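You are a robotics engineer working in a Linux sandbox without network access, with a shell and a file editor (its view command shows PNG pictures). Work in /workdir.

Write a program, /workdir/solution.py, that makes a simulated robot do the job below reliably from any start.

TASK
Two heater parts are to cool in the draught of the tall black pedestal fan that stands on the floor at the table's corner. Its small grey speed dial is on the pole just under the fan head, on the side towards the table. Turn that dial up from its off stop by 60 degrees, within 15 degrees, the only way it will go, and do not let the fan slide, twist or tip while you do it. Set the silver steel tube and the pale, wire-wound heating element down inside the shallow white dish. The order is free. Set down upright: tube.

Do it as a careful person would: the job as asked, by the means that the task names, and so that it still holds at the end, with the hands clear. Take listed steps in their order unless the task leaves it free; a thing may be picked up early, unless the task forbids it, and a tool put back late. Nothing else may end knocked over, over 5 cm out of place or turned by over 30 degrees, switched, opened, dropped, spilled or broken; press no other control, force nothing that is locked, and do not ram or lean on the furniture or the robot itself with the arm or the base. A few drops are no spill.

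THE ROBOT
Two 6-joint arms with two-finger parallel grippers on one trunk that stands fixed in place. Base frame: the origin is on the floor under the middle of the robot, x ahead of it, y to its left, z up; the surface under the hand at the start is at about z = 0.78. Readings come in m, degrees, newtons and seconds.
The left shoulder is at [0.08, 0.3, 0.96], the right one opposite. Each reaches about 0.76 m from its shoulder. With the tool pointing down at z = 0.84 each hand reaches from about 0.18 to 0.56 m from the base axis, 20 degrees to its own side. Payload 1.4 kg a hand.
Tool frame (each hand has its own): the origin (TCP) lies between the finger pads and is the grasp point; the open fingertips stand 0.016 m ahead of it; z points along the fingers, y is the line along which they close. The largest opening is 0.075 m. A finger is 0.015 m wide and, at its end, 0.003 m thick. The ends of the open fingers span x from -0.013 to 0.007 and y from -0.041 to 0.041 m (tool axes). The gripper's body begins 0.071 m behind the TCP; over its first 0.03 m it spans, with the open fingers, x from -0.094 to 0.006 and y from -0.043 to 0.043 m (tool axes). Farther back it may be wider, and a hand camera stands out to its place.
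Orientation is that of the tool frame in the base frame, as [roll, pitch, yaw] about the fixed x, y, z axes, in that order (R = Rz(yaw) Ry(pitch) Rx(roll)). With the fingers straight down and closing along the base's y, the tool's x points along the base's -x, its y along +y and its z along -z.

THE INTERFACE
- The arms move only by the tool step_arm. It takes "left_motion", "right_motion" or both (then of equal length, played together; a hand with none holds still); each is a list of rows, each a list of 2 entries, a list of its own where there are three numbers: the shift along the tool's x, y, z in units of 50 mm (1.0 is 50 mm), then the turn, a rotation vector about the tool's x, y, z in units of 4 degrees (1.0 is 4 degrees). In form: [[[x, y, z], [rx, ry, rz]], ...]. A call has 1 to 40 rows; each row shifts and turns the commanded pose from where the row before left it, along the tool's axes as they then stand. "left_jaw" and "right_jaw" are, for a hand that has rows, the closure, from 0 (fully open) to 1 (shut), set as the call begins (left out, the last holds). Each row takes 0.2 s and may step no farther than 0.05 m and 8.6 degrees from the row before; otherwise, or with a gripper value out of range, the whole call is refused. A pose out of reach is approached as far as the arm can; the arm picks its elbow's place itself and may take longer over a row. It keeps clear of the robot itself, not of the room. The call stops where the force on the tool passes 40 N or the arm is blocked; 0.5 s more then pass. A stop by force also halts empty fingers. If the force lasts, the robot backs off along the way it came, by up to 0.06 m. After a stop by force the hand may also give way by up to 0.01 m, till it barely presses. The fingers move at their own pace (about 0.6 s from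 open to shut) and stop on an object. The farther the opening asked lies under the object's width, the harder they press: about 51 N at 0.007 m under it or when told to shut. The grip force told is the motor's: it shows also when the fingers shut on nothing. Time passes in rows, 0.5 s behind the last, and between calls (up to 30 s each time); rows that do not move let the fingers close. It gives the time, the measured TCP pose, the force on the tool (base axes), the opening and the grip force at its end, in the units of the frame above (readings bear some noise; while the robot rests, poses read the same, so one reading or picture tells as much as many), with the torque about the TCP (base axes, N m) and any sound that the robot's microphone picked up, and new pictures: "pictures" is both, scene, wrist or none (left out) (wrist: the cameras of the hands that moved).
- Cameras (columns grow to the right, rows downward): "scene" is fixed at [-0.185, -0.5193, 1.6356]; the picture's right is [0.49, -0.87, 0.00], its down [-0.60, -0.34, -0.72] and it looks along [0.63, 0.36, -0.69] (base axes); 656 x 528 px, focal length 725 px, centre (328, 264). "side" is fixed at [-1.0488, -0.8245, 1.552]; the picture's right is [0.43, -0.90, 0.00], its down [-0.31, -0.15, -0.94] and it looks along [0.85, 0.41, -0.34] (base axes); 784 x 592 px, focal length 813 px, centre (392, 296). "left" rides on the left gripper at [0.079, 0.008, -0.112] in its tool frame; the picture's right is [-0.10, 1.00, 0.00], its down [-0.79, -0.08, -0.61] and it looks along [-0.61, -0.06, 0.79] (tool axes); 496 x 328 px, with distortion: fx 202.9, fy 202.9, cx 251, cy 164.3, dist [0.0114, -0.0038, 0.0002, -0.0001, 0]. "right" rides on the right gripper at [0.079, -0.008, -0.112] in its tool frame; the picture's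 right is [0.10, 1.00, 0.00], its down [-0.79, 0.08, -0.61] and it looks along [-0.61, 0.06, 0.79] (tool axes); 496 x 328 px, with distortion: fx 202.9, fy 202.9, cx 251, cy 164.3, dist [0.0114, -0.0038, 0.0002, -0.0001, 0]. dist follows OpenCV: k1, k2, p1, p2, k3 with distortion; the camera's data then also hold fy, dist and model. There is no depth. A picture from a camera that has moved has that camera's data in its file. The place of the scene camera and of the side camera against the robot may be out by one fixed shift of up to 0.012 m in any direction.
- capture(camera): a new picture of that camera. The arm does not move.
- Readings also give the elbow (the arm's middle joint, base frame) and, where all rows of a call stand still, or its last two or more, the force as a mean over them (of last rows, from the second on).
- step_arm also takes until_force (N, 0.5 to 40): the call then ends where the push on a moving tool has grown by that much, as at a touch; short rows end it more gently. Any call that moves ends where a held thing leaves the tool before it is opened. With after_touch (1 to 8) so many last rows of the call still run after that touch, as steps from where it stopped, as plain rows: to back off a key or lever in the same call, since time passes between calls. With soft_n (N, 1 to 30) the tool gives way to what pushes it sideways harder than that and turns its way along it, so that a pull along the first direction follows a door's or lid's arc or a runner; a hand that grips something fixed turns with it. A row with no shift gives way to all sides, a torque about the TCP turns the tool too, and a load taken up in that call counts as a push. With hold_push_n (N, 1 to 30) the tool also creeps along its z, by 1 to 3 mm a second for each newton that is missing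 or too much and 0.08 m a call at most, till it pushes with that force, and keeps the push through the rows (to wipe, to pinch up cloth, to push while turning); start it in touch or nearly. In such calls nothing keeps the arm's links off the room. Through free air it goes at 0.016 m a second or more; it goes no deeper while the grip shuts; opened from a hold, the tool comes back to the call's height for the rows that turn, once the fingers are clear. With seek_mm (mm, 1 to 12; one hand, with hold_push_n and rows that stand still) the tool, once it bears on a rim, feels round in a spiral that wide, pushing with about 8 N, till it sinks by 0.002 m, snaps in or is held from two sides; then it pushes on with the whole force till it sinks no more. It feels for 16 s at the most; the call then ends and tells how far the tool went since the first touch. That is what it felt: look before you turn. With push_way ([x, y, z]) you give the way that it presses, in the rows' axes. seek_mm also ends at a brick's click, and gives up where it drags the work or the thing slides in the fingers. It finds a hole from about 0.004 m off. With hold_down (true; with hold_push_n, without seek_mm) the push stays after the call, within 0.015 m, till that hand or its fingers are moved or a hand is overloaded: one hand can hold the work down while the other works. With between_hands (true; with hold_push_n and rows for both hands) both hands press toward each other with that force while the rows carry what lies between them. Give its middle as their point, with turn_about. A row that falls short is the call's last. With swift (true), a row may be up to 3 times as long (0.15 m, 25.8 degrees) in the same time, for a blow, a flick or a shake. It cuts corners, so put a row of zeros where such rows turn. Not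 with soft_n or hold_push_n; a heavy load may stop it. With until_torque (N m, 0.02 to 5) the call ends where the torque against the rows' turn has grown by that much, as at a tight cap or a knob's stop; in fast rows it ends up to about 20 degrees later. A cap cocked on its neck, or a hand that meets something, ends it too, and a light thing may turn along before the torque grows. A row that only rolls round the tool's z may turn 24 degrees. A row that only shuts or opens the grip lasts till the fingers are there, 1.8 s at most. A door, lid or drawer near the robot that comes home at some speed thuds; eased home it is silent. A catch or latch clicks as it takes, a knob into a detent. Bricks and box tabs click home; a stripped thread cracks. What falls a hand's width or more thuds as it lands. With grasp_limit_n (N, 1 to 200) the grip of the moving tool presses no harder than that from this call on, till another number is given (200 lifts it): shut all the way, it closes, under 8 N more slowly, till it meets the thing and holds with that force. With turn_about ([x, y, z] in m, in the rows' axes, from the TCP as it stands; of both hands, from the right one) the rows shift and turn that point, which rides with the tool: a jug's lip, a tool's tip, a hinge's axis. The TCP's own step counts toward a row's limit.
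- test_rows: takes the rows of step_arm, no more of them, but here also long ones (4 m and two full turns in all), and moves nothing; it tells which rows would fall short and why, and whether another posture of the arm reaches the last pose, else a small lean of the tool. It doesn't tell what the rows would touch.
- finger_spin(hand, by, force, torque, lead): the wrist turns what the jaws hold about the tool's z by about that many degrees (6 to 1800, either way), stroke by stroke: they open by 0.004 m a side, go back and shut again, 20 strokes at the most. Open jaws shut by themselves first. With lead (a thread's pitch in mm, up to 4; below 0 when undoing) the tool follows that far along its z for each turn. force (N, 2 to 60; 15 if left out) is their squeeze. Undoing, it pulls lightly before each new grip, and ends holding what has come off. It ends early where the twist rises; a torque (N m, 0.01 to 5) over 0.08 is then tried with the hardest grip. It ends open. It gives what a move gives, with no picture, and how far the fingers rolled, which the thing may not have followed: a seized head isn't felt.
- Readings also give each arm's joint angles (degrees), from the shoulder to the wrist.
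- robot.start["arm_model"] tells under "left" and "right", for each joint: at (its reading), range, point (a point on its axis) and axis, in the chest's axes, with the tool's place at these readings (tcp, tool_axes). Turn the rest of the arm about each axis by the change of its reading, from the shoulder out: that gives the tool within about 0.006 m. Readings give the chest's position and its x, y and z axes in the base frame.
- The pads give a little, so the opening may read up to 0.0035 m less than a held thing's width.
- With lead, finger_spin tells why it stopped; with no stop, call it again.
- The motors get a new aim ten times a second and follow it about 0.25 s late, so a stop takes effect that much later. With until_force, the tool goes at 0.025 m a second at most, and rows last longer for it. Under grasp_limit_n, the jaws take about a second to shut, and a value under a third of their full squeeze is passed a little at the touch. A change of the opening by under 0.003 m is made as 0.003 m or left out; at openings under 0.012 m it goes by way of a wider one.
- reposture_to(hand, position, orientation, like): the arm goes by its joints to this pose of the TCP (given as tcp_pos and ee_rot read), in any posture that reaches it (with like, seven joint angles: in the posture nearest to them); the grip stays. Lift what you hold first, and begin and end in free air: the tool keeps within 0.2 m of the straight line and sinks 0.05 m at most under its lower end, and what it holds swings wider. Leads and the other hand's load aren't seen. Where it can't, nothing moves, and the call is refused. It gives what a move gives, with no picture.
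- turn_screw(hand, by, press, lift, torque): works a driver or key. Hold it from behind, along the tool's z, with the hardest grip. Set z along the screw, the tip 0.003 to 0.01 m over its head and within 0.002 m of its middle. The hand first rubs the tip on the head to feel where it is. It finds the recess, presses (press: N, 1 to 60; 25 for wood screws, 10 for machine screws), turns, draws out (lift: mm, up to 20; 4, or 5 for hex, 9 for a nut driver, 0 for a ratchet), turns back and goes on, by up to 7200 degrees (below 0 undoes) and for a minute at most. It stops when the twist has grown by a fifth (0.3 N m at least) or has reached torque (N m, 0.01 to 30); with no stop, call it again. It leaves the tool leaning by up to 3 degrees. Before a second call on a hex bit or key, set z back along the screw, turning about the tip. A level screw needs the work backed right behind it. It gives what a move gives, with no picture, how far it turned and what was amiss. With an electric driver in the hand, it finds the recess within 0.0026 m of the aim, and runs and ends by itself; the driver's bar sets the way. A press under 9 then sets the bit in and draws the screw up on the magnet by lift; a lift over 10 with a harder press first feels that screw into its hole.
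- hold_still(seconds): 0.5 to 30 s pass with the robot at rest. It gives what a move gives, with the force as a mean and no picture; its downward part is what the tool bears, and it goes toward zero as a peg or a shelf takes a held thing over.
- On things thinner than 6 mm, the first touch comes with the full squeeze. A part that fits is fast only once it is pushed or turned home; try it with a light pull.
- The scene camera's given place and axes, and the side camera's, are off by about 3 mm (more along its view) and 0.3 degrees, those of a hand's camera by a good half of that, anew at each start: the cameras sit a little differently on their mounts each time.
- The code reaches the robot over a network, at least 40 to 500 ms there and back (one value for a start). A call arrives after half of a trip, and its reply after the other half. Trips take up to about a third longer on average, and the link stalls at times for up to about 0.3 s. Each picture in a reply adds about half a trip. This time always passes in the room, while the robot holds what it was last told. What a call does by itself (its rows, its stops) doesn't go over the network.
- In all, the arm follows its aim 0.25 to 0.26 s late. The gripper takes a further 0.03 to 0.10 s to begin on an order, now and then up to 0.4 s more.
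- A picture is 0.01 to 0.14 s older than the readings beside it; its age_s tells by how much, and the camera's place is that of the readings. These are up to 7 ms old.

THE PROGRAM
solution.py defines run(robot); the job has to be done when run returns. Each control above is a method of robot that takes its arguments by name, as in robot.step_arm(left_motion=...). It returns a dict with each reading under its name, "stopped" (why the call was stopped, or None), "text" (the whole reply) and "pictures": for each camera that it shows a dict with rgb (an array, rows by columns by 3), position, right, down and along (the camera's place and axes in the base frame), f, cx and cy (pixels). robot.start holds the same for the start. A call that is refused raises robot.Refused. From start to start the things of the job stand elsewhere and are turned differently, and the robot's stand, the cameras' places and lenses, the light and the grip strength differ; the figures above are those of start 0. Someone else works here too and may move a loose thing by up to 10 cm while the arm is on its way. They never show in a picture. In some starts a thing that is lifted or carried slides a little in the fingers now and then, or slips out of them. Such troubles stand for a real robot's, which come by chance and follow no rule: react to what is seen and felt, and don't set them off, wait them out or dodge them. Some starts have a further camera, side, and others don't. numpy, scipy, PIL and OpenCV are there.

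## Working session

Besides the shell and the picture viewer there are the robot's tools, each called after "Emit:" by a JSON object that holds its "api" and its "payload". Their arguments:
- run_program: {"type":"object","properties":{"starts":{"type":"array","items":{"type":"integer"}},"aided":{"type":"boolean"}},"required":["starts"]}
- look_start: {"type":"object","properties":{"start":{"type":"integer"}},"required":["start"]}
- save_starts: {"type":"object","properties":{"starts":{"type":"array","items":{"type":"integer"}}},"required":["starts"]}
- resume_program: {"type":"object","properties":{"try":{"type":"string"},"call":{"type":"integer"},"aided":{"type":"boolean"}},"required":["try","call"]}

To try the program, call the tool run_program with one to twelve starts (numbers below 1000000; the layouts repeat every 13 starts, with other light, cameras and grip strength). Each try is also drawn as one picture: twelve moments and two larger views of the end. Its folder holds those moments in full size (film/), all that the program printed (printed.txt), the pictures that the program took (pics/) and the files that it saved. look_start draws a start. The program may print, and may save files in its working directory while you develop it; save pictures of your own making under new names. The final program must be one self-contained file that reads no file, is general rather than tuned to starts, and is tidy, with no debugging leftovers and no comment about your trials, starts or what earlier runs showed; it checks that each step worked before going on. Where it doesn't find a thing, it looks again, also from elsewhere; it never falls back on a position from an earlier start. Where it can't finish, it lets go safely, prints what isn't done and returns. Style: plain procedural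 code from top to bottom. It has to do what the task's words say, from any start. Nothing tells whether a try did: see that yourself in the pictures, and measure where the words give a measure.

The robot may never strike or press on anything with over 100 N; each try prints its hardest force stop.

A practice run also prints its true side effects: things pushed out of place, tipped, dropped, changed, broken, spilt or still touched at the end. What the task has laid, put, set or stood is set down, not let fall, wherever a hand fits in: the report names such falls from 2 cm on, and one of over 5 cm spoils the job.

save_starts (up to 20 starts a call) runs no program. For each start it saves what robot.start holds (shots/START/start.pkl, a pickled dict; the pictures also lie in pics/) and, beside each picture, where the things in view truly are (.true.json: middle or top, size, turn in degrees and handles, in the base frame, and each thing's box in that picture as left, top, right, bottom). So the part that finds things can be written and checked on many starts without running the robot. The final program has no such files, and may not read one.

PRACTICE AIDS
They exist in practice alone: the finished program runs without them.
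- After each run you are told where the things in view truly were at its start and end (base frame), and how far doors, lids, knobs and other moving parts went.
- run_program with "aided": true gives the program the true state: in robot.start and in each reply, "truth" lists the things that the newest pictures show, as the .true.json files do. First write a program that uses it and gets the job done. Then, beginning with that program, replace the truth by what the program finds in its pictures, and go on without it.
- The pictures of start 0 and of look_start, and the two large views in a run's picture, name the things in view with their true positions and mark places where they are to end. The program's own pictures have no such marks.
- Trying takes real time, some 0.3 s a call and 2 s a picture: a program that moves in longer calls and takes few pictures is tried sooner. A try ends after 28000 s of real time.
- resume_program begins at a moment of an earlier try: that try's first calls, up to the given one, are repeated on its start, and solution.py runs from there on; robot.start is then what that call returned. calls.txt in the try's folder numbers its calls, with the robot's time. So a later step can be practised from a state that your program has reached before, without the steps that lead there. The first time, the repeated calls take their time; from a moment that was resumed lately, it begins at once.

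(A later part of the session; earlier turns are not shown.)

```bash
cd /workdir; cat src/p3b*.py
```

```text
# ---------------------------------------------------------------- finding the objects

FRESH = {name: [metres, metres, degrees, 0.0003, 0.05, 0.05] for name, metres, degrees in
         (("bench", 0.02, 2), ("fan", 0.015, 6), ("dish", 0.01, 5), ("element", 0.008, 6), ("tube", 0.008, 5))}
LEANING = [0.008, 0.008, 6, 0.004, 4, 4]
CONVINCING = {"bench": 0.45, "fan": 0.4, "dish": 0.55, "element": 0.58, "tube": 0.5}


def guess_bench(belief, views):
    """Where the corner of a pale, colourless top fits best into a plan of the room at table height."""
    cells = np.stack(combos(*[np.arange(-130, 131) / 100] * 2, [TABLE_Z]), -1).reshape(261, 261, 3)
    plan = 0
    for view in views:
        low, high = view["image"].min(-1), view["image"].max(-1)
        pale = np.clip((low - 1.5 * (high - low) - np.percentile(high, 95) + 0.7) / 0.2, -1, 1)
        plan = plan + sample((pale * view["free"]).astype(np.float32), project(view, camera_of(belief[0], view), cells))
    plan, pattern, options = plan.clip(-0.3, 1), np.full((140, 43), -1, np.float32), []
    pattern[20:, :33] = 1
    for yaw in range(-90, 91, 2):
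        turned = (cells @ turn(Z, yaw).T)[..., :2]
        turned_plan = sample(plan, turned[..., ::-1] * 100 + 130)
        scores = cv2.filter2D(turned_plan, -1, pattern, None, (33, 20), 0, cv2.BORDER_CONSTANT)
        scores[np.linalg.norm(turned, axis=-1) > 0.8] = 0
        options.append((scores.max(), *turned.reshape(-1, 2)[np.argmax(scores)], yaw))
    corner, nearby = flat(*max(options)[1:]), combos(np.arange(-0.3, 0.31, 0.02), [-0.02, 0, 0.02], [-3, 0, 3])
    return [values_of(corner), *search(belief, views, "bench", values_of(corner @ flat(*nearby, 0)), 0.02, 3)]


def guess_fan(belief, views):
    """Places for the fan: on the floor near the bench's corner, facing the bench."""
    x, y, swing = combos(np.arange(-0.4, 0.8, 0.025), np.arange(0.1, 0.8, 0.025), np.arange(-45, 46, 15))
    poses = place_of(belief[0], "bench") @ flat(x, y, np.degrees(np.arctan2(-0.18 - y, 0.5 - x)) + swing, -TABLE_Z)
    places = search(belief, views, "fan", values_of(poses), 0.025, 12, 3)
    return [*places, *values_of(pose_of(places[0]) @ flat(0, 0, [-30, -15, 15, 30], 0))]


def bench_spots(state, step, swing):
    """A grid of frames over the part of the bench that is within reach."""
    along, across = np.arange(0, 0.9, step), np.arange(-0.005, 0.015 - BENCH_WIDTH, -step)
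    spots = place_of(state, "bench") @ flat(*combos(along, across, np.arange(0, 180, 1.5 * swing)), 0)
    return spots[np.min([apart(spots, shift(arm_base(hand)))[0] for hand in HANDS], 0) < 0.88]


def resting(state, name, poses, known):
    """A part's poses, raised where it is on the floor of the dish, and how far its middle line keeps from the things."""
    line = carry(poses, thing_balls(name)[:, :3])
    if "dish" in known:
        lowest = carry(inverse(place_of(state, "dish")), line[np.arange(len(line)), line[..., 2].argmin(1)])
        poses = shift(DISH_FLOOR * Z * np.all(np.abs(lowest[:, :2]) < DISH_HALF, 1, keepdims=True)) @ poses
    return poses, gap(obstacles_of(state, known, 0)[1:], line + 0.003 * Z, 0)


def guess_thing(belief, views, name, known):
    """Places for a loose thing on the bench or in the dish, clear of the known ones."""
    step, swing = {"dish": (0.016, 8), "tube": (0.008, 180), "element": (0.012, 10)}[name]
    poses = bench_spots(belief[0], step, swing)
    if name != "dish":
        poses, room = resting(belief[0], name, poses, known)
        poses = poses[room > 0.003]
    return search(belief, views, name, values_of(poses), step, swing)


def guess_fallen(belief, views, name, known):
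    """Places for a part that lies or leans on something. A tube keeps the top end that it was last thought to have."""
    spots, guesses = bench_spots(belief[0], 0.012, 10), []
    beside = spots[resting(belief[0], name, spots @ lying(name), known)[1] < 0.02]
    leaning = (beside[:, None] @ lying(name, np.r_[-62:-11:10, 12:63:10])).reshape(-1, 4, 4)
    for poses, most in ((spots @ lying(name), 1), (leaning, 0.024)):
        poses, room = resting(belief[0], name, poses, known)
        guesses += search(belief, views, name, values_of(poses[(room > 0.01) & (room < most)]), 0.012, 10)
    poses = pose_of(np.array(guesses))
    if name == "tube":
        poses[poses[:, :3, 2] @ place_of(belief[0], name)[:3, 2] < 0] @= END_FOR_END
    return list(values_of(poses))


def spread_of(name, values):
    """The doubt about a place that has just been guessed."""
    return LEANING if np.any(np.abs(np.sin(np.radians(2 * values[4:]))) > 0.15) else FRESH[name]


def find(belief, views, name, known, fallen):
    """The state in which an object shows best in these pictures, and how many of its edges are found there: none, if
    it is not convincing."""
    if name in THINGS:
        views = [unexplained(belief[0], view, [other for other in known if other != "fan"]) for view in views]
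        guesses = guess_thing(belief, views, name, known) + (guess_fallen(belief, views, name, known) if fallen else [])
    else:
        guesses = guess_fan(belief, views) if name == "fan" else guess_bench(belief, views)
    if belief[0][SLOT[name]].any():
        guesses.append(belief[0][SLOT[name]])
    beliefs = [assume(belief, SLOT[name], guess, spread_of(name, guess)) for guess in guesses]
    fits = [align(guessed, views, [name], known + [name]) for guessed in beliefs]
    for (state, _), score, tally in sorted(fits, key=lambda fit: -fit[1]):
        found, visible = tally[name]
        debug("find", name, state[SLOT[name]], round(score), tally[name].round(), [round(f[1]) for f in fits])
        if toppled(name, place_of(state, name)):
            if found > max(18, 0.38 * visible) and score > 25:
                return state, found
        elif found > max(25, CONVINCING[name] * visible):
            if name not in PARTS or darkness(state, views, name, known) > 0.5:
                return state, found
    return belief[0], 0


def study(job, views, wanted=()):
    """Bring the belief up to these pictures: search for the wanted objects that are missing or fit poorly, and give
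    up the things that have left their places. Returns the names of the objects that show well."""
    before, untried, hints = job["belief"], [name for name in wanted if name != job["held"]], []
    while True:
        known = job["known"]
        names = [name for name in known if name != job["held"]]
        job["belief"], _, tally = align(before, views, names, known, hints) if names else (before, 0, {})
        debug("tally", {name: t.round().tolist() for name, t in tally.items()})
        for name in [name for name in untried if name not in tally or tally[name][0] < 0.7 * tally[name][1] - 5]:
            if name != "bench" and "bench" not in known:
                return []
            untried.remove(name)
            others = [other for other in known if other != name]
            doubtful = job["belief"][0], job["belief"][1] + 0.1 * before[1]
            state, found = find(doubtful, views, name, others, name in job["fallen"])
            if found > 1.25 * tally.get(name, [0])[0] + 5:
                before = assume(before, SLOT[name], state[SLOT[name]], spread_of(name, state[SLOT[name]]))
                job["known"], hints = others + [name], [state]
                break
        else:
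            gone = [name for name in names if name in THINGS and name in wanted
                    and tally[name][0] < 0.35 * tally[name][1] - 5]
            if not gone:
                return [name for name in names if tally[name][0] > max(12, 0.38 * tally[name][1])]
            job["known"] = [name for name in known if name not in gone]


def look(job, hand, wanted=(), pictures="wrist"):
    """Take pictures and study them. Returns the names of the objects that show well."""
    views = photograph(job, hand, pictures)
    for name in THINGS:
        job["belief"] = loosen(job["belief"], SLOT[name][:3], 1, [0.001, 0.001, 0.5])
    if holding(job, hand):
        carried = values_of(tool_pose(job, hand) @ inverse(job["grip"]))
        job["belief"] = assume(job["belief"], SLOT[job["held"]], carried, FRESH[job["held"]])
    return study(job, views, wanted)


def nearest_hand(point):
    return min(HANDS, key=lambda hand: np.linalg.norm(point - arm_base(hand)))


def look_down_at(job, hand, target, wanted):
    """Look at a place on the bench from above, and with the fixed cameras."""
    offsets = job["rng"].uniform([-0.3, -0.3, 0.2], [0.3, 0.3, 0.34], (8000, 3))
    merits = -8 * np.linalg.norm(offsets[:, :2], axis=1)
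    rise(job, hand)
    go_to_view(job, hand, target, target + offsets, merits, 0.035, above=12 if job["fallen"] else 0)
    return look(job, hand, wanted, "both")


def find_room(job):
    """Find the bench and the fan, and then make sure of them with the hand that is farther from the bench."""
    start = job["reply"]
    views = [make_view(start, name) for name in start["pictures"]]
    for attempt in range(4):
        study(job, views, OBJECTS[:2])
        if "fan" in job["known"]:
            break
        for hand in HANDS:
            glide(job, hand, shift(0.015 * Z) @ tool_pose(job, hand) @ frame(turn(Z, (-1) ** attempt * 20), 0 * Z))
        views = photograph(job, "left") + photograph(job, "right", "both")
    else:
        return False
    hand = HANDS[nearest_hand(place(job, "bench")[:3, 3]) == "right"]
    target = carry(place(job, "fan"), np.array([[0.05, 0, 1.08]]))
    eyes = arm_base(hand) + job["rng"].uniform([0.05, -0.3, -0.1], [0.45, 0.3, 0.2], (8000, 3))
    if go_to_view(job, hand, target, eyes, -10 * np.abs(np.linalg.norm(eyes - target, axis=1) - 0.5), 0.045):
        views = views + photograph(job, hand)
    rough = job["belief"], job["known"]
    job["belief"], job["known"] = first_belief(start), []
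    for name in OBJECTS[:2]:
        job["belief"] = assume(job["belief"], SLOT[name], rough[0][0][SLOT[name]], FRESH[name])
    study(job, views, OBJECTS)
    if "fan" not in job["known"]:
        job["belief"], job["known"] = rough
    return True


def find_things(job, hand):
    """Search for the loose things that are missing, first where they were last seen and then twice along the bench;
    give up those that are nowhere to be seen. A part that is not found in the first round may have fallen over."""
    along = np.array([[0.08, -0.1, 0], [0.35, -0.12, 0], [0.15, -0.25, 0], [0.55, -0.15, 0], [0.35, -0.25, 0]])
    last_seen = [place(job, name)[:3, 3] * [1, 1, 0] + TABLE_Z * Z for name in missing(job) if place(job, name)[2, 3] > 0]
    for _ in range(2):
        for target in 2 * last_seen + list(carry(place(job, "bench"), along)):
            if missing(job):
                look_down_at(job, hand, target, THINGS)
        job["fallen"] |= set(missing(job)) & set(PARTS)
    job["expected"] = [name for name in THINGS if name in job["known"]]


def close_views(job, hand, middle, directions):
    """Pictures of a point from close by, as nearly from these directions as the arm can manage."""
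    views, offsets = [], job["rng"].uniform(-0.2, 0.2, (30000, 3))
    for direction in directions:
        misses = np.linalg.norm(offsets - 0.165 * unit(direction), axis=1)
        rise(job, hand)
        if go_to_view(job, hand, middle, middle + offsets[misses < 0.14], -40 * misses[misses < 0.14], 0.025, above=12):
            views += photograph(job, hand)
    return views or photograph(job, hand)


def reorient(job, name, change):
    values = values_of(place(job, name) @ change)
    job["belief"] = assume(job["belief"], SLOT[name], values, np.multiply(spread_of(name, values), 0.25))


def examine_tube(job, hand):
    """Look closely at the toppled tube, from its ends and from above, to fix its place and tell its foot from its top."""
    evidence = 0
    for _ in range(3):
        pose = place(job, "tube")
        directions = pose[:3, 1] + np.outer([0.8, -0.8, 0.1, -0.1], pose[:3, 2])
        views = close_views(job, hand, carry(pose, TUBE_HEIGHT / 2 * Z[None]), directions)
        forget(job, "tube")
        study(job, views, ["tube"])
        if "tube" not in job["known"] or not toppled("tube", place(job, "tube")):
            return
        for view in views:
            evidence += groove_depth(job["belief"][0], view, False) - groove_depth(job["belief"][0], view, True)
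        debug("grooves", [[round(float(groove_depth(job["belief"][0], view, top)), 2) for top in (False, True)] for view in views])
        if abs(evidence) > 0.25:
            break
    reorient(job, "tube", END_FOR_END if evidence < 0 else np.eye(4))


def examine_element(job, hand):
    """Whether the element has rolled over in its fall, so that its terminals are no longer on top. If they are on a
    side, that side is made its -y side."""
    pose = place(job, "element")
    views = close_views(job, hand, carry(pose, ELEMENT_HALF[2] * Z[None]), Z + np.outer([1.2, 0, -1.2], pose[:3, 1]))
    study(job, views, ["element"])
    scores = np.fmax.reduce([brassiness(job["belief"][0], view, job["known"]) for view in views])
    face = np.argmax(np.nan_to_num(scores, nan=0.11).max(1))
    debug("brass", face, scores.round(2).tolist())
    reorient(job, "element", flat(0, 0, 180 * (face == 1), 0))
    return face > 0
```

```bash
cd /workdir; cat src/p1.py
```

```text
"""Set the tube and the heating element down in the dish, and turn the fan's dial up by 60 degrees.

Edge models of the bench, the fan and the loose things are fitted to the pictures together with the errors of the arms
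and the cameras. Every move is planned round what has been found, and every step is checked by sight or by feel.
"""
import numpy as np
import cv2
from scipy.sparse import csr_matrix
from scipy.sparse.csgraph import dijkstra
from scipy.spatial import cKDTree
from scipy.spatial.transform import Rotation

# ---------------------------------------------------------------- geometry

X, Y, Z = np.eye(3)
TABLE_Z = 0.78


def turn(axis, angle):
    """Rotation matrices about a unit axis; the angle (degrees) may be an array."""
    a = np.radians(np.asarray(angle, float))[..., None, None]
    k = np.cross(np.eye(3), axis)
    return np.eye(3) + np.sin(a) * k + (1 - np.cos(a)) * (k @ k)


def frame(rot, pos):
    rot, pos = np.asarray(rot, float), np.asarray(pos, float)
    out = np.zeros(np.broadcast_shapes(rot.shape[:-2], pos.shape[:-1]) + (4, 4))
    out[..., :3, :3], out[..., :3, 3], out[..., 3, 3] = rot, pos, 1
    return out


def shift(pos):
    return frame(np.eye(3), pos)


def flat(x, y, yaw, z=TABLE_Z):
    """The frame of something that stands on a level surface."""
    return frame(turn(Z, yaw), np.stack(np.broadcast_arrays(x, y, z), -1))


def inverse(pose):
    rot = np.swapaxes(pose[..., :3, :3], -1, -2)
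    return frame(rot, -(rot @ pose[..., :3, 3:])[..., 0])


def carry(pose, points):
    return points @ np.swapaxes(pose[..., :3, :3], -1, -2) + pose[..., None, :3, 3]


def rotvec(rot):
    return Rotation.from_matrix(rot).as_rotvec()


def rotmat(vec):
    return Rotation.from_rotvec(vec).as_matrix()


def yaw_of(pose):
    return np.degrees(np.arctan2(pose[..., 1, 0], pose[..., 0, 0]))


def unit(v):
    return v / np.maximum(np.linalg.norm(v, axis=-1, keepdims=True), 1e-12)


def between(a, b, s):
    """Poses at the fractions s of the straight way from a to b."""
    s = np.asarray(s, float)[:, None]
    vec = rotvec(a[:3, :3].T @ b[:3, :3])
    return frame(a[:3, :3] @ rotmat(s * vec), a[:3, 3] + s * (b[:3, 3] - a[:3, 3]))


def apart(a, b):
    """Distance (m) and angle (degrees) between poses."""
    cos = ((a[..., :3, :3] * b[..., :3, :3]).sum((-1, -2)) - 1) / 2
    return np.linalg.norm(a[..., :3, 3] - b[..., :3, 3], axis=-1), np.degrees(np.arccos(np.clip(cos, -1, 1)))


def combos(*values):
    return [g.ravel() for g in np.meshgrid(*values, indexing="ij")]


# ---------------------------------------------------------------- the arms

HANDS = ("right", "left")
SIDE = {"right": -1, "left": 1}
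UPPER_ARM, FOREARM, FOREARM_OFFSET, WRIST_LINK = 0.264, 0.245, 0.06, 0.074
WRIST_TO_TCP = np.array([0.044, 0, 0.1663])
JOINT_LOW = np.array([-145, -88, 14, -88, -88, -118.0])
JOINT_HIGH = np.array([145, 118, 175, 88, 88, 118.0])
FULL_OPENING = 0.075


def arm_base(hand):
    return np.array([0.06, 0.3 * SIDE[hand], 0.96])


def link_frames(hand, q):
    """Frames of upper arm, forearm, wrist link and tool for joint angles q (the right arm's signs)."""
    q = np.moveaxis(np.asarray(q, float), -1, 0)
    upper = frame(turn(Z, q[0]), arm_base(hand)) @ frame(turn(Y, q[1]), 0.02 * X)
    fore = upper @ frame(turn(Y, q[2]), UPPER_ARM * Z)
    wrist = fore @ frame(turn(Y, q[3]), FOREARM * Z - FOREARM_OFFSET * X) @ shift(WRIST_LINK * Z)
    tool = wrist @ frame(turn(X, q[4]) @ turn(Z, q[5]), 0 * Z) @ shift(WRIST_TO_TCP)
    return upper, fore, wrist, tool


def joint_margin(q):
    """How many degrees the joints keep from their limits and from a tight fold (below 0: out of reach)."""
    fold = np.maximum(q[..., 1] + 15, 140 - q[..., 2])
    return np.minimum(np.minimum(q - JOINT_LOW, JOINT_HIGH - q).min(-1), fold)


def solve_joints(hand, pose):
    """The joint angles for tool poses."""
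    rot = pose[..., :3, :3]
    w = pose[..., :3, 3] - rot @ WRIST_TO_TCP - arm_base(hand)
    q1 = np.degrees(np.arctan2(w[..., 1], w[..., 0]))
    m = turn(Z, -q1) @ rot
    pitch = np.arctan2(m[..., 0, 2], m[..., 2, 2]) % (2 * np.pi)
    out = np.hypot(w[..., 0], w[..., 1]) - 0.02 - WRIST_LINK * np.sin(pitch)
    up = w[..., 2] - WRIST_LINK * np.cos(pitch)
    fore = np.hypot(FOREARM, FOREARM_OFFSET)
    bend = np.arccos(np.clip((out ** 2 + up ** 2 - UPPER_ARM ** 2 - fore ** 2) / (2 * UPPER_ARM * fore), -1, 1))
    q2 = np.arctan2(out, up) - np.arctan2(fore * np.sin(bend), UPPER_ARM + fore * np.cos(bend))
    q3 = bend + np.arctan2(FOREARM_OFFSET, FOREARM)
    return np.degrees(np.stack([np.radians(q1), q2, q3, pitch - q2 - q3, -np.arcsin(np.clip(m[..., 1, 2], -1, 1)),
                                np.arctan2(m[..., 1, 0], m[..., 1, 1])], -1))


def beads(a, b, n):
    return np.linspace(np.array(a, float), np.array(b, float), n)


def hand_balls(hand, opening):
    """Balls (x, y, z, radius) in the tool frame that cover the gripper."""
    balls = [beads([-0.044, 0, -0.1, 0.034], [-0.044, 0, -0.166, 0.036], 3),
             beads([0.0, 0.008 * SIDE[hand], -0.12, 0.009], [0.06, 0.008 * SIDE[hand], -0.124, 0.009], 4),
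             [[0.087, 0.008 * SIDE[hand], -0.122, 0.018]]]
    for s in (-1, 1):
        y = opening / 2
        balls += [beads([-0.005, s * 0.031, -0.076, 0.015], [-0.082, s * 0.031, -0.076, 0.015], 4),
                  beads([-0.003, s * (y + 0.012), -0.066, 0.013], [-0.082, s * (y + 0.012), -0.066, 0.013], 4),
                  beads([0.003, s * (y + 0.001), 0.013, 0.003], [-0.002, s * (y + 0.009), -0.046, 0.01], 7),
                  beads([-0.006, s * (y + 0.001), 0.011, 0.003], [-0.058, s * (y + 0.009), -0.048, 0.01], 7)]
    return np.vstack(balls + [[[-0.005, 0, -0.076, 0.015], [-0.082, 0, -0.076, 0.015]]])


LINK_BALLS = (beads([0, 0, 0.05, 0.045], [0, 0, UPPER_ARM, 0.052], 5),
              beads([-FOREARM_OFFSET, 0, 0.03, 0.05], [-FOREARM_OFFSET, 0, FOREARM, 0.042], 6),
              np.array([[-0.03, 0, -0.05, 0.036], [-0.04, 0, 0, 0.036], [-0.07, 0, 0, 0.038]]))


def body_balls(hand, q, opening, load=None):
    """Centres and radii of the balls that cover an arm, its gripper and its load."""
    tool_balls = hand_balls(hand, opening) if load is None else np.vstack([hand_balls(hand, opening), load])
    parts = LINK_BALLS + (tool_balls,)
    centres = [carry(f, b[:, :3]) for f, b in zip(link_frames(hand, q), parts)]
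    return np.concatenate(centres, -2), np.concatenate([b[:, 3] for b in parts])


# ---------------------------------------------------------------- obstacles: (shape, frame, half sizes, extra room)

DIAL_Z, DIAL_OUT, DIAL_RADIUS, DIAL_HALF = 0.955, 0.049, 0.0137, 0.0048
POLE_RADIUS, HEAD_Z, CAGE_OUT, CAGE_RADIUS = 0.0167, 1.171, 0.2, 0.29
TUBE_RADIUS, FOOT_RADIUS, TUBE_HEIGHT = 0.0177, 0.0195, 0.0955
ELEMENT_HALF = np.array([0.05, 0.0155, 0.0155])
BENCH_WIDTH, POST = 0.367, ([0.078, -0.36, 0], [0.122, -0.315, 1.2])
END_FOR_END = frame(turn(Y, 180), TUBE_HEIGHT * Z)
ON_EDGE = frame(turn(X, -57), ELEMENT_HALF * Y) @ shift(-ELEMENT_HALF * Y)
DISH_HALF, DISH_HEIGHT, DISH_WALL, DISH_FLOOR = np.array([0.095, 0.075]), 0.034, 0.0095, 0.004


def block(pose, low, high, room=0.0):
    low, high = np.array(low, float), np.array(high, float)
    return "block", pose @ shift((low + high) / 2), (high - low) / 2, room


def rod(pose, radius, low, high, room=0.0):
    return "rod", pose @ shift((low + high) / 2 * Z), np.array([radius, radius, (high - low) / 2]), room


def object_obstacles(name, pose, room):
    """The fan's frame is on the floor under the pole, with x the way that it blows. The bench's is at the corner of its
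    top, with x along the edge that faces the fan. A loose thing's is in the middle of its underside."""
    if name == "fan":
        head = pose @ frame(turn(Y, 90), HEAD_Z * Z)
        cage = "cage", *rod(head, CAGE_RADIUS, CAGE_OUT - 0.08, CAGE_OUT + 0.08, room)[1:]
        return [rod(pose, POLE_RADIUS, 0, HEAD_Z, room), block(pose, [-0.02, -0.02, 0.91], [0.02, 0.02, 1.0], room + 0.01),
                rod(head, 0.0675, -0.115, 0.12, room), cage]
    if name == "bench":
        return [block(pose, [0, -1.2, -0.8], [2.5, 0, 0]), block(pose, *POST, room),
                block(pose, [0, -0.9, 0.48], [2.5, -0.327, 0.55], room)]
    if name == "tube":
        return [rod(pose, TUBE_RADIUS + 0.001, 0, TUBE_HEIGHT, room)]
    if name == "element":
        return [block(pose, -ELEMENT_HALF * [1, 1, 0], ELEMENT_HALF * [1, 1, 2], room)]
    (a, b), w, h = DISH_HALF, DISH_WALL, DISH_HEIGHT
    return [block(pose, [-a, -b, 0], [a, w - b, h], room), block(pose, [-a, b - w, 0], [a, b, h], room),
            block(pose, [-a, -b, 0], [w - a, b, h], room), block(pose, [a - w, -b, 0], [a, b, h], room)]


def thing_balls(name):
    """Balls that cover a part, in its own frame."""
    if name == "tube":
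        return beads([0, 0, 0.017, 0.021], [0, 0, TUBE_HEIGHT - 0.015, 0.02], 5)
    return beads([-0.036, 0, ELEMENT_HALF[2], 0.02], [0.036, 0, ELEMENT_HALF[2], 0.02], 5)


def lying(name, slope=0):
    """A part's frame when it lies along x with its middle over the origin, at this slope with its low end on the ground."""
    length, radius, down = (TUBE_HEIGHT, FOOT_RADIUS, TUBE_HEIGHT / 2) if name == "tube" else ELEMENT_HALF * [2, 1, 1]
    height = length / 2 * np.abs(np.sin(np.radians(slope))) + radius * np.cos(np.radians(slope))
    on_side = turn(Z, 90) @ turn(X, 90) if name == "tube" else np.eye(3)
    return frame(turn(Y, slope) @ on_side, np.multiply.outer(height, Z)) @ shift(-down * Z)


def toppled(name, poses):
    return name == "tube" and np.all(poses[..., 2, 2] < 0.95)


def wall_gap(poses, name):
    """How far a part keeps inside the walls, at these poses in the dish's frame."""
    shape = lathe((FOOT_RADIUS, 0), (TUBE_RADIUS, TUBE_HEIGHT)) if name == "tube" else rectangle(*ELEMENT_HALF)
    return (DISH_HALF - DISH_WALL - np.abs(carry(poses, shape)[..., :2])).min((-1, -2))


def arm_obstacles(hand, q, room):
    upper, fore, wrist, tool = link_frames(hand, q)
    return [rod(upper, 0.052, -0.05, UPPER_ARM + 0.05, room), block(wrist, [-0.1, -0.04, -0.1], [0.01, 0.04, 0.04], room),
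            rod(fore @ shift(-FOREARM_OFFSET * X), 0.05, -0.02, FOREARM + 0.04, room),
            block(tool, [-0.095, -0.06, -0.2], [0.1, 0.06, 0.016], room)]


DECK = block(np.eye(4), [-0.1, -0.43, 0.81], [0.155, 0.43, 0.87], 0.005)
MAST = rod(shift([-0.02, 0, 0]), 0.05, 0, 1.7, 0.02)


def distance(obstacle, points):
    shape, pose, half, room = obstacle
    x, y, z = np.abs(np.tensordot(pose[:3, :3], points - pose[:3, 3], (0, -1)))
    if shape == "block":
        beyond = [x - half[0], y - half[1], z - half[2]]
    else:
        radius = np.sqrt(x * x + y * y)
        depth = half[2] if shape == "rod" else np.interp(radius, [0.145, 0.235, 0.29], [0.08, 0.062, 0.02])
        beyond = [radius - half[0], z - depth]
    return np.sqrt(sum(np.maximum(d, 0) ** 2 for d in beyond)) + np.minimum(np.max(beyond, 0), 0) - room


def gap(obstacles, centres, radii, most=0.05):
    """The least distance between sets of balls and the obstacles, counted up to a limit."""
    points, sizes = centres.reshape(-1, 3), np.broadcast_to(radii, centres.shape[:-1]).ravel()
    columns, margins = np.ascontiguousarray(points.T, np.float32), (sizes + most).astype(np.float32)
    least = np.full(len(points), most)
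    for obstacle in obstacles:
        _, pose, half, room = obstacle
        bounds = zip(columns, pose[:3, 3].tolist(), (np.abs(pose[:3, :3]) @ half + room).tolist())
        near = np.flatnonzero(np.all([np.abs(c - middle) - extent < margins for c, middle, extent in bounds], 0))
        least[near] = np.minimum(least[near], distance(obstacle, points[near]) - sizes[near])
    return least.reshape(centres.shape[:-1]).min(-1)


def clearance(hand, q, opening, obstacles, load=None):
    return gap(obstacles, *body_balls(hand, q, opening, load))


def plan_joint_path(hand, start, goal, opening, obstacles, load=None, wish=0.03):
    """Tool poses along a clear way through joint space, found in a random road map; None if there is none."""
    weight, ends = np.array([1, 1, 0.8, 0.5, 0.4, 0.25]) / 120, np.array([start, goal])
    end_gaps = clearance(hand, ends, opening, obstacles, load)
    least = min(end_gaps.min() - 0.002, 0.005)

    def best_route(nodes, i, j, checks):
        way = np.linspace(nodes[i], nodes[j], checks + 2)[1:-1]
        free = clearance(hand, way, opening, obstacles, load)
        crowding = (np.maximum(1 - free / wish, 0) ** 2).mean(0)
        cost = 0.005 + np.linalg.norm((nodes[i] - nodes[j]) * weight, axis=-1) * (1 + 10 * crowding)
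        clear = (free.min(0) > least) & (joint_margin(way).min(0) > -3)
        graph = csr_matrix((cost[clear], (i[clear], j[clear])), (len(nodes), len(nodes)))
        before, route = dijkstra(graph, False, len(nodes) - 1, True)[1], [0]
        while before[route[-1]] >= 0:
            route.append(before[route[-1]])
        return nodes[route] if len(route) > 1 else None

    direct, rng = np.linspace(start, goal, 40), np.random.default_rng(0)
    enough = np.clip(np.linspace(*end_gaps, 40) - 0.003, least, wish)
    if np.all(clearance(hand, direct, opening, obstacles, load) > enough) and joint_margin(direct).min() > -3:
        return link_frames(hand, direct)[3]
    for count in (250, 500, 800):
        nodes = start + rng.uniform(-0.3, 1.3, (6 * count, 1)).clip(0, 1) * (goal - start)
        nodes += rng.normal(size=nodes.shape) * rng.uniform(3, 35, (len(nodes), 1)) * [0.5, 1, 1, 1, 1, 1]
        nodes = nodes[(joint_margin(nodes) > 8) & (nodes[:, 2] > 40)]
        nodes = nodes[clearance(hand, nodes, opening, obstacles, load) > least + 0.01]
        nodes = np.vstack([start, nodes[:count], goal])
        j = cKDTree(nodes * weight).query(nodes * weight, min(12, len(nodes)))[1]
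        pairs = np.unique(np.sort(np.c_[np.repeat(j[:, 0], j.shape[1] - 1), j[:, 1:].ravel()], 1), axis=0)
        route = best_route(nodes, *pairs.T, 4)
        if route is not None:
            route = best_route(route, *np.triu_indices(len(route), 1), 40)
        if route is not None:
            return link_frames(hand, np.vstack([np.linspace(a, b, 30) for a, b in zip(route, route[1:])]))[3]
    return None
```

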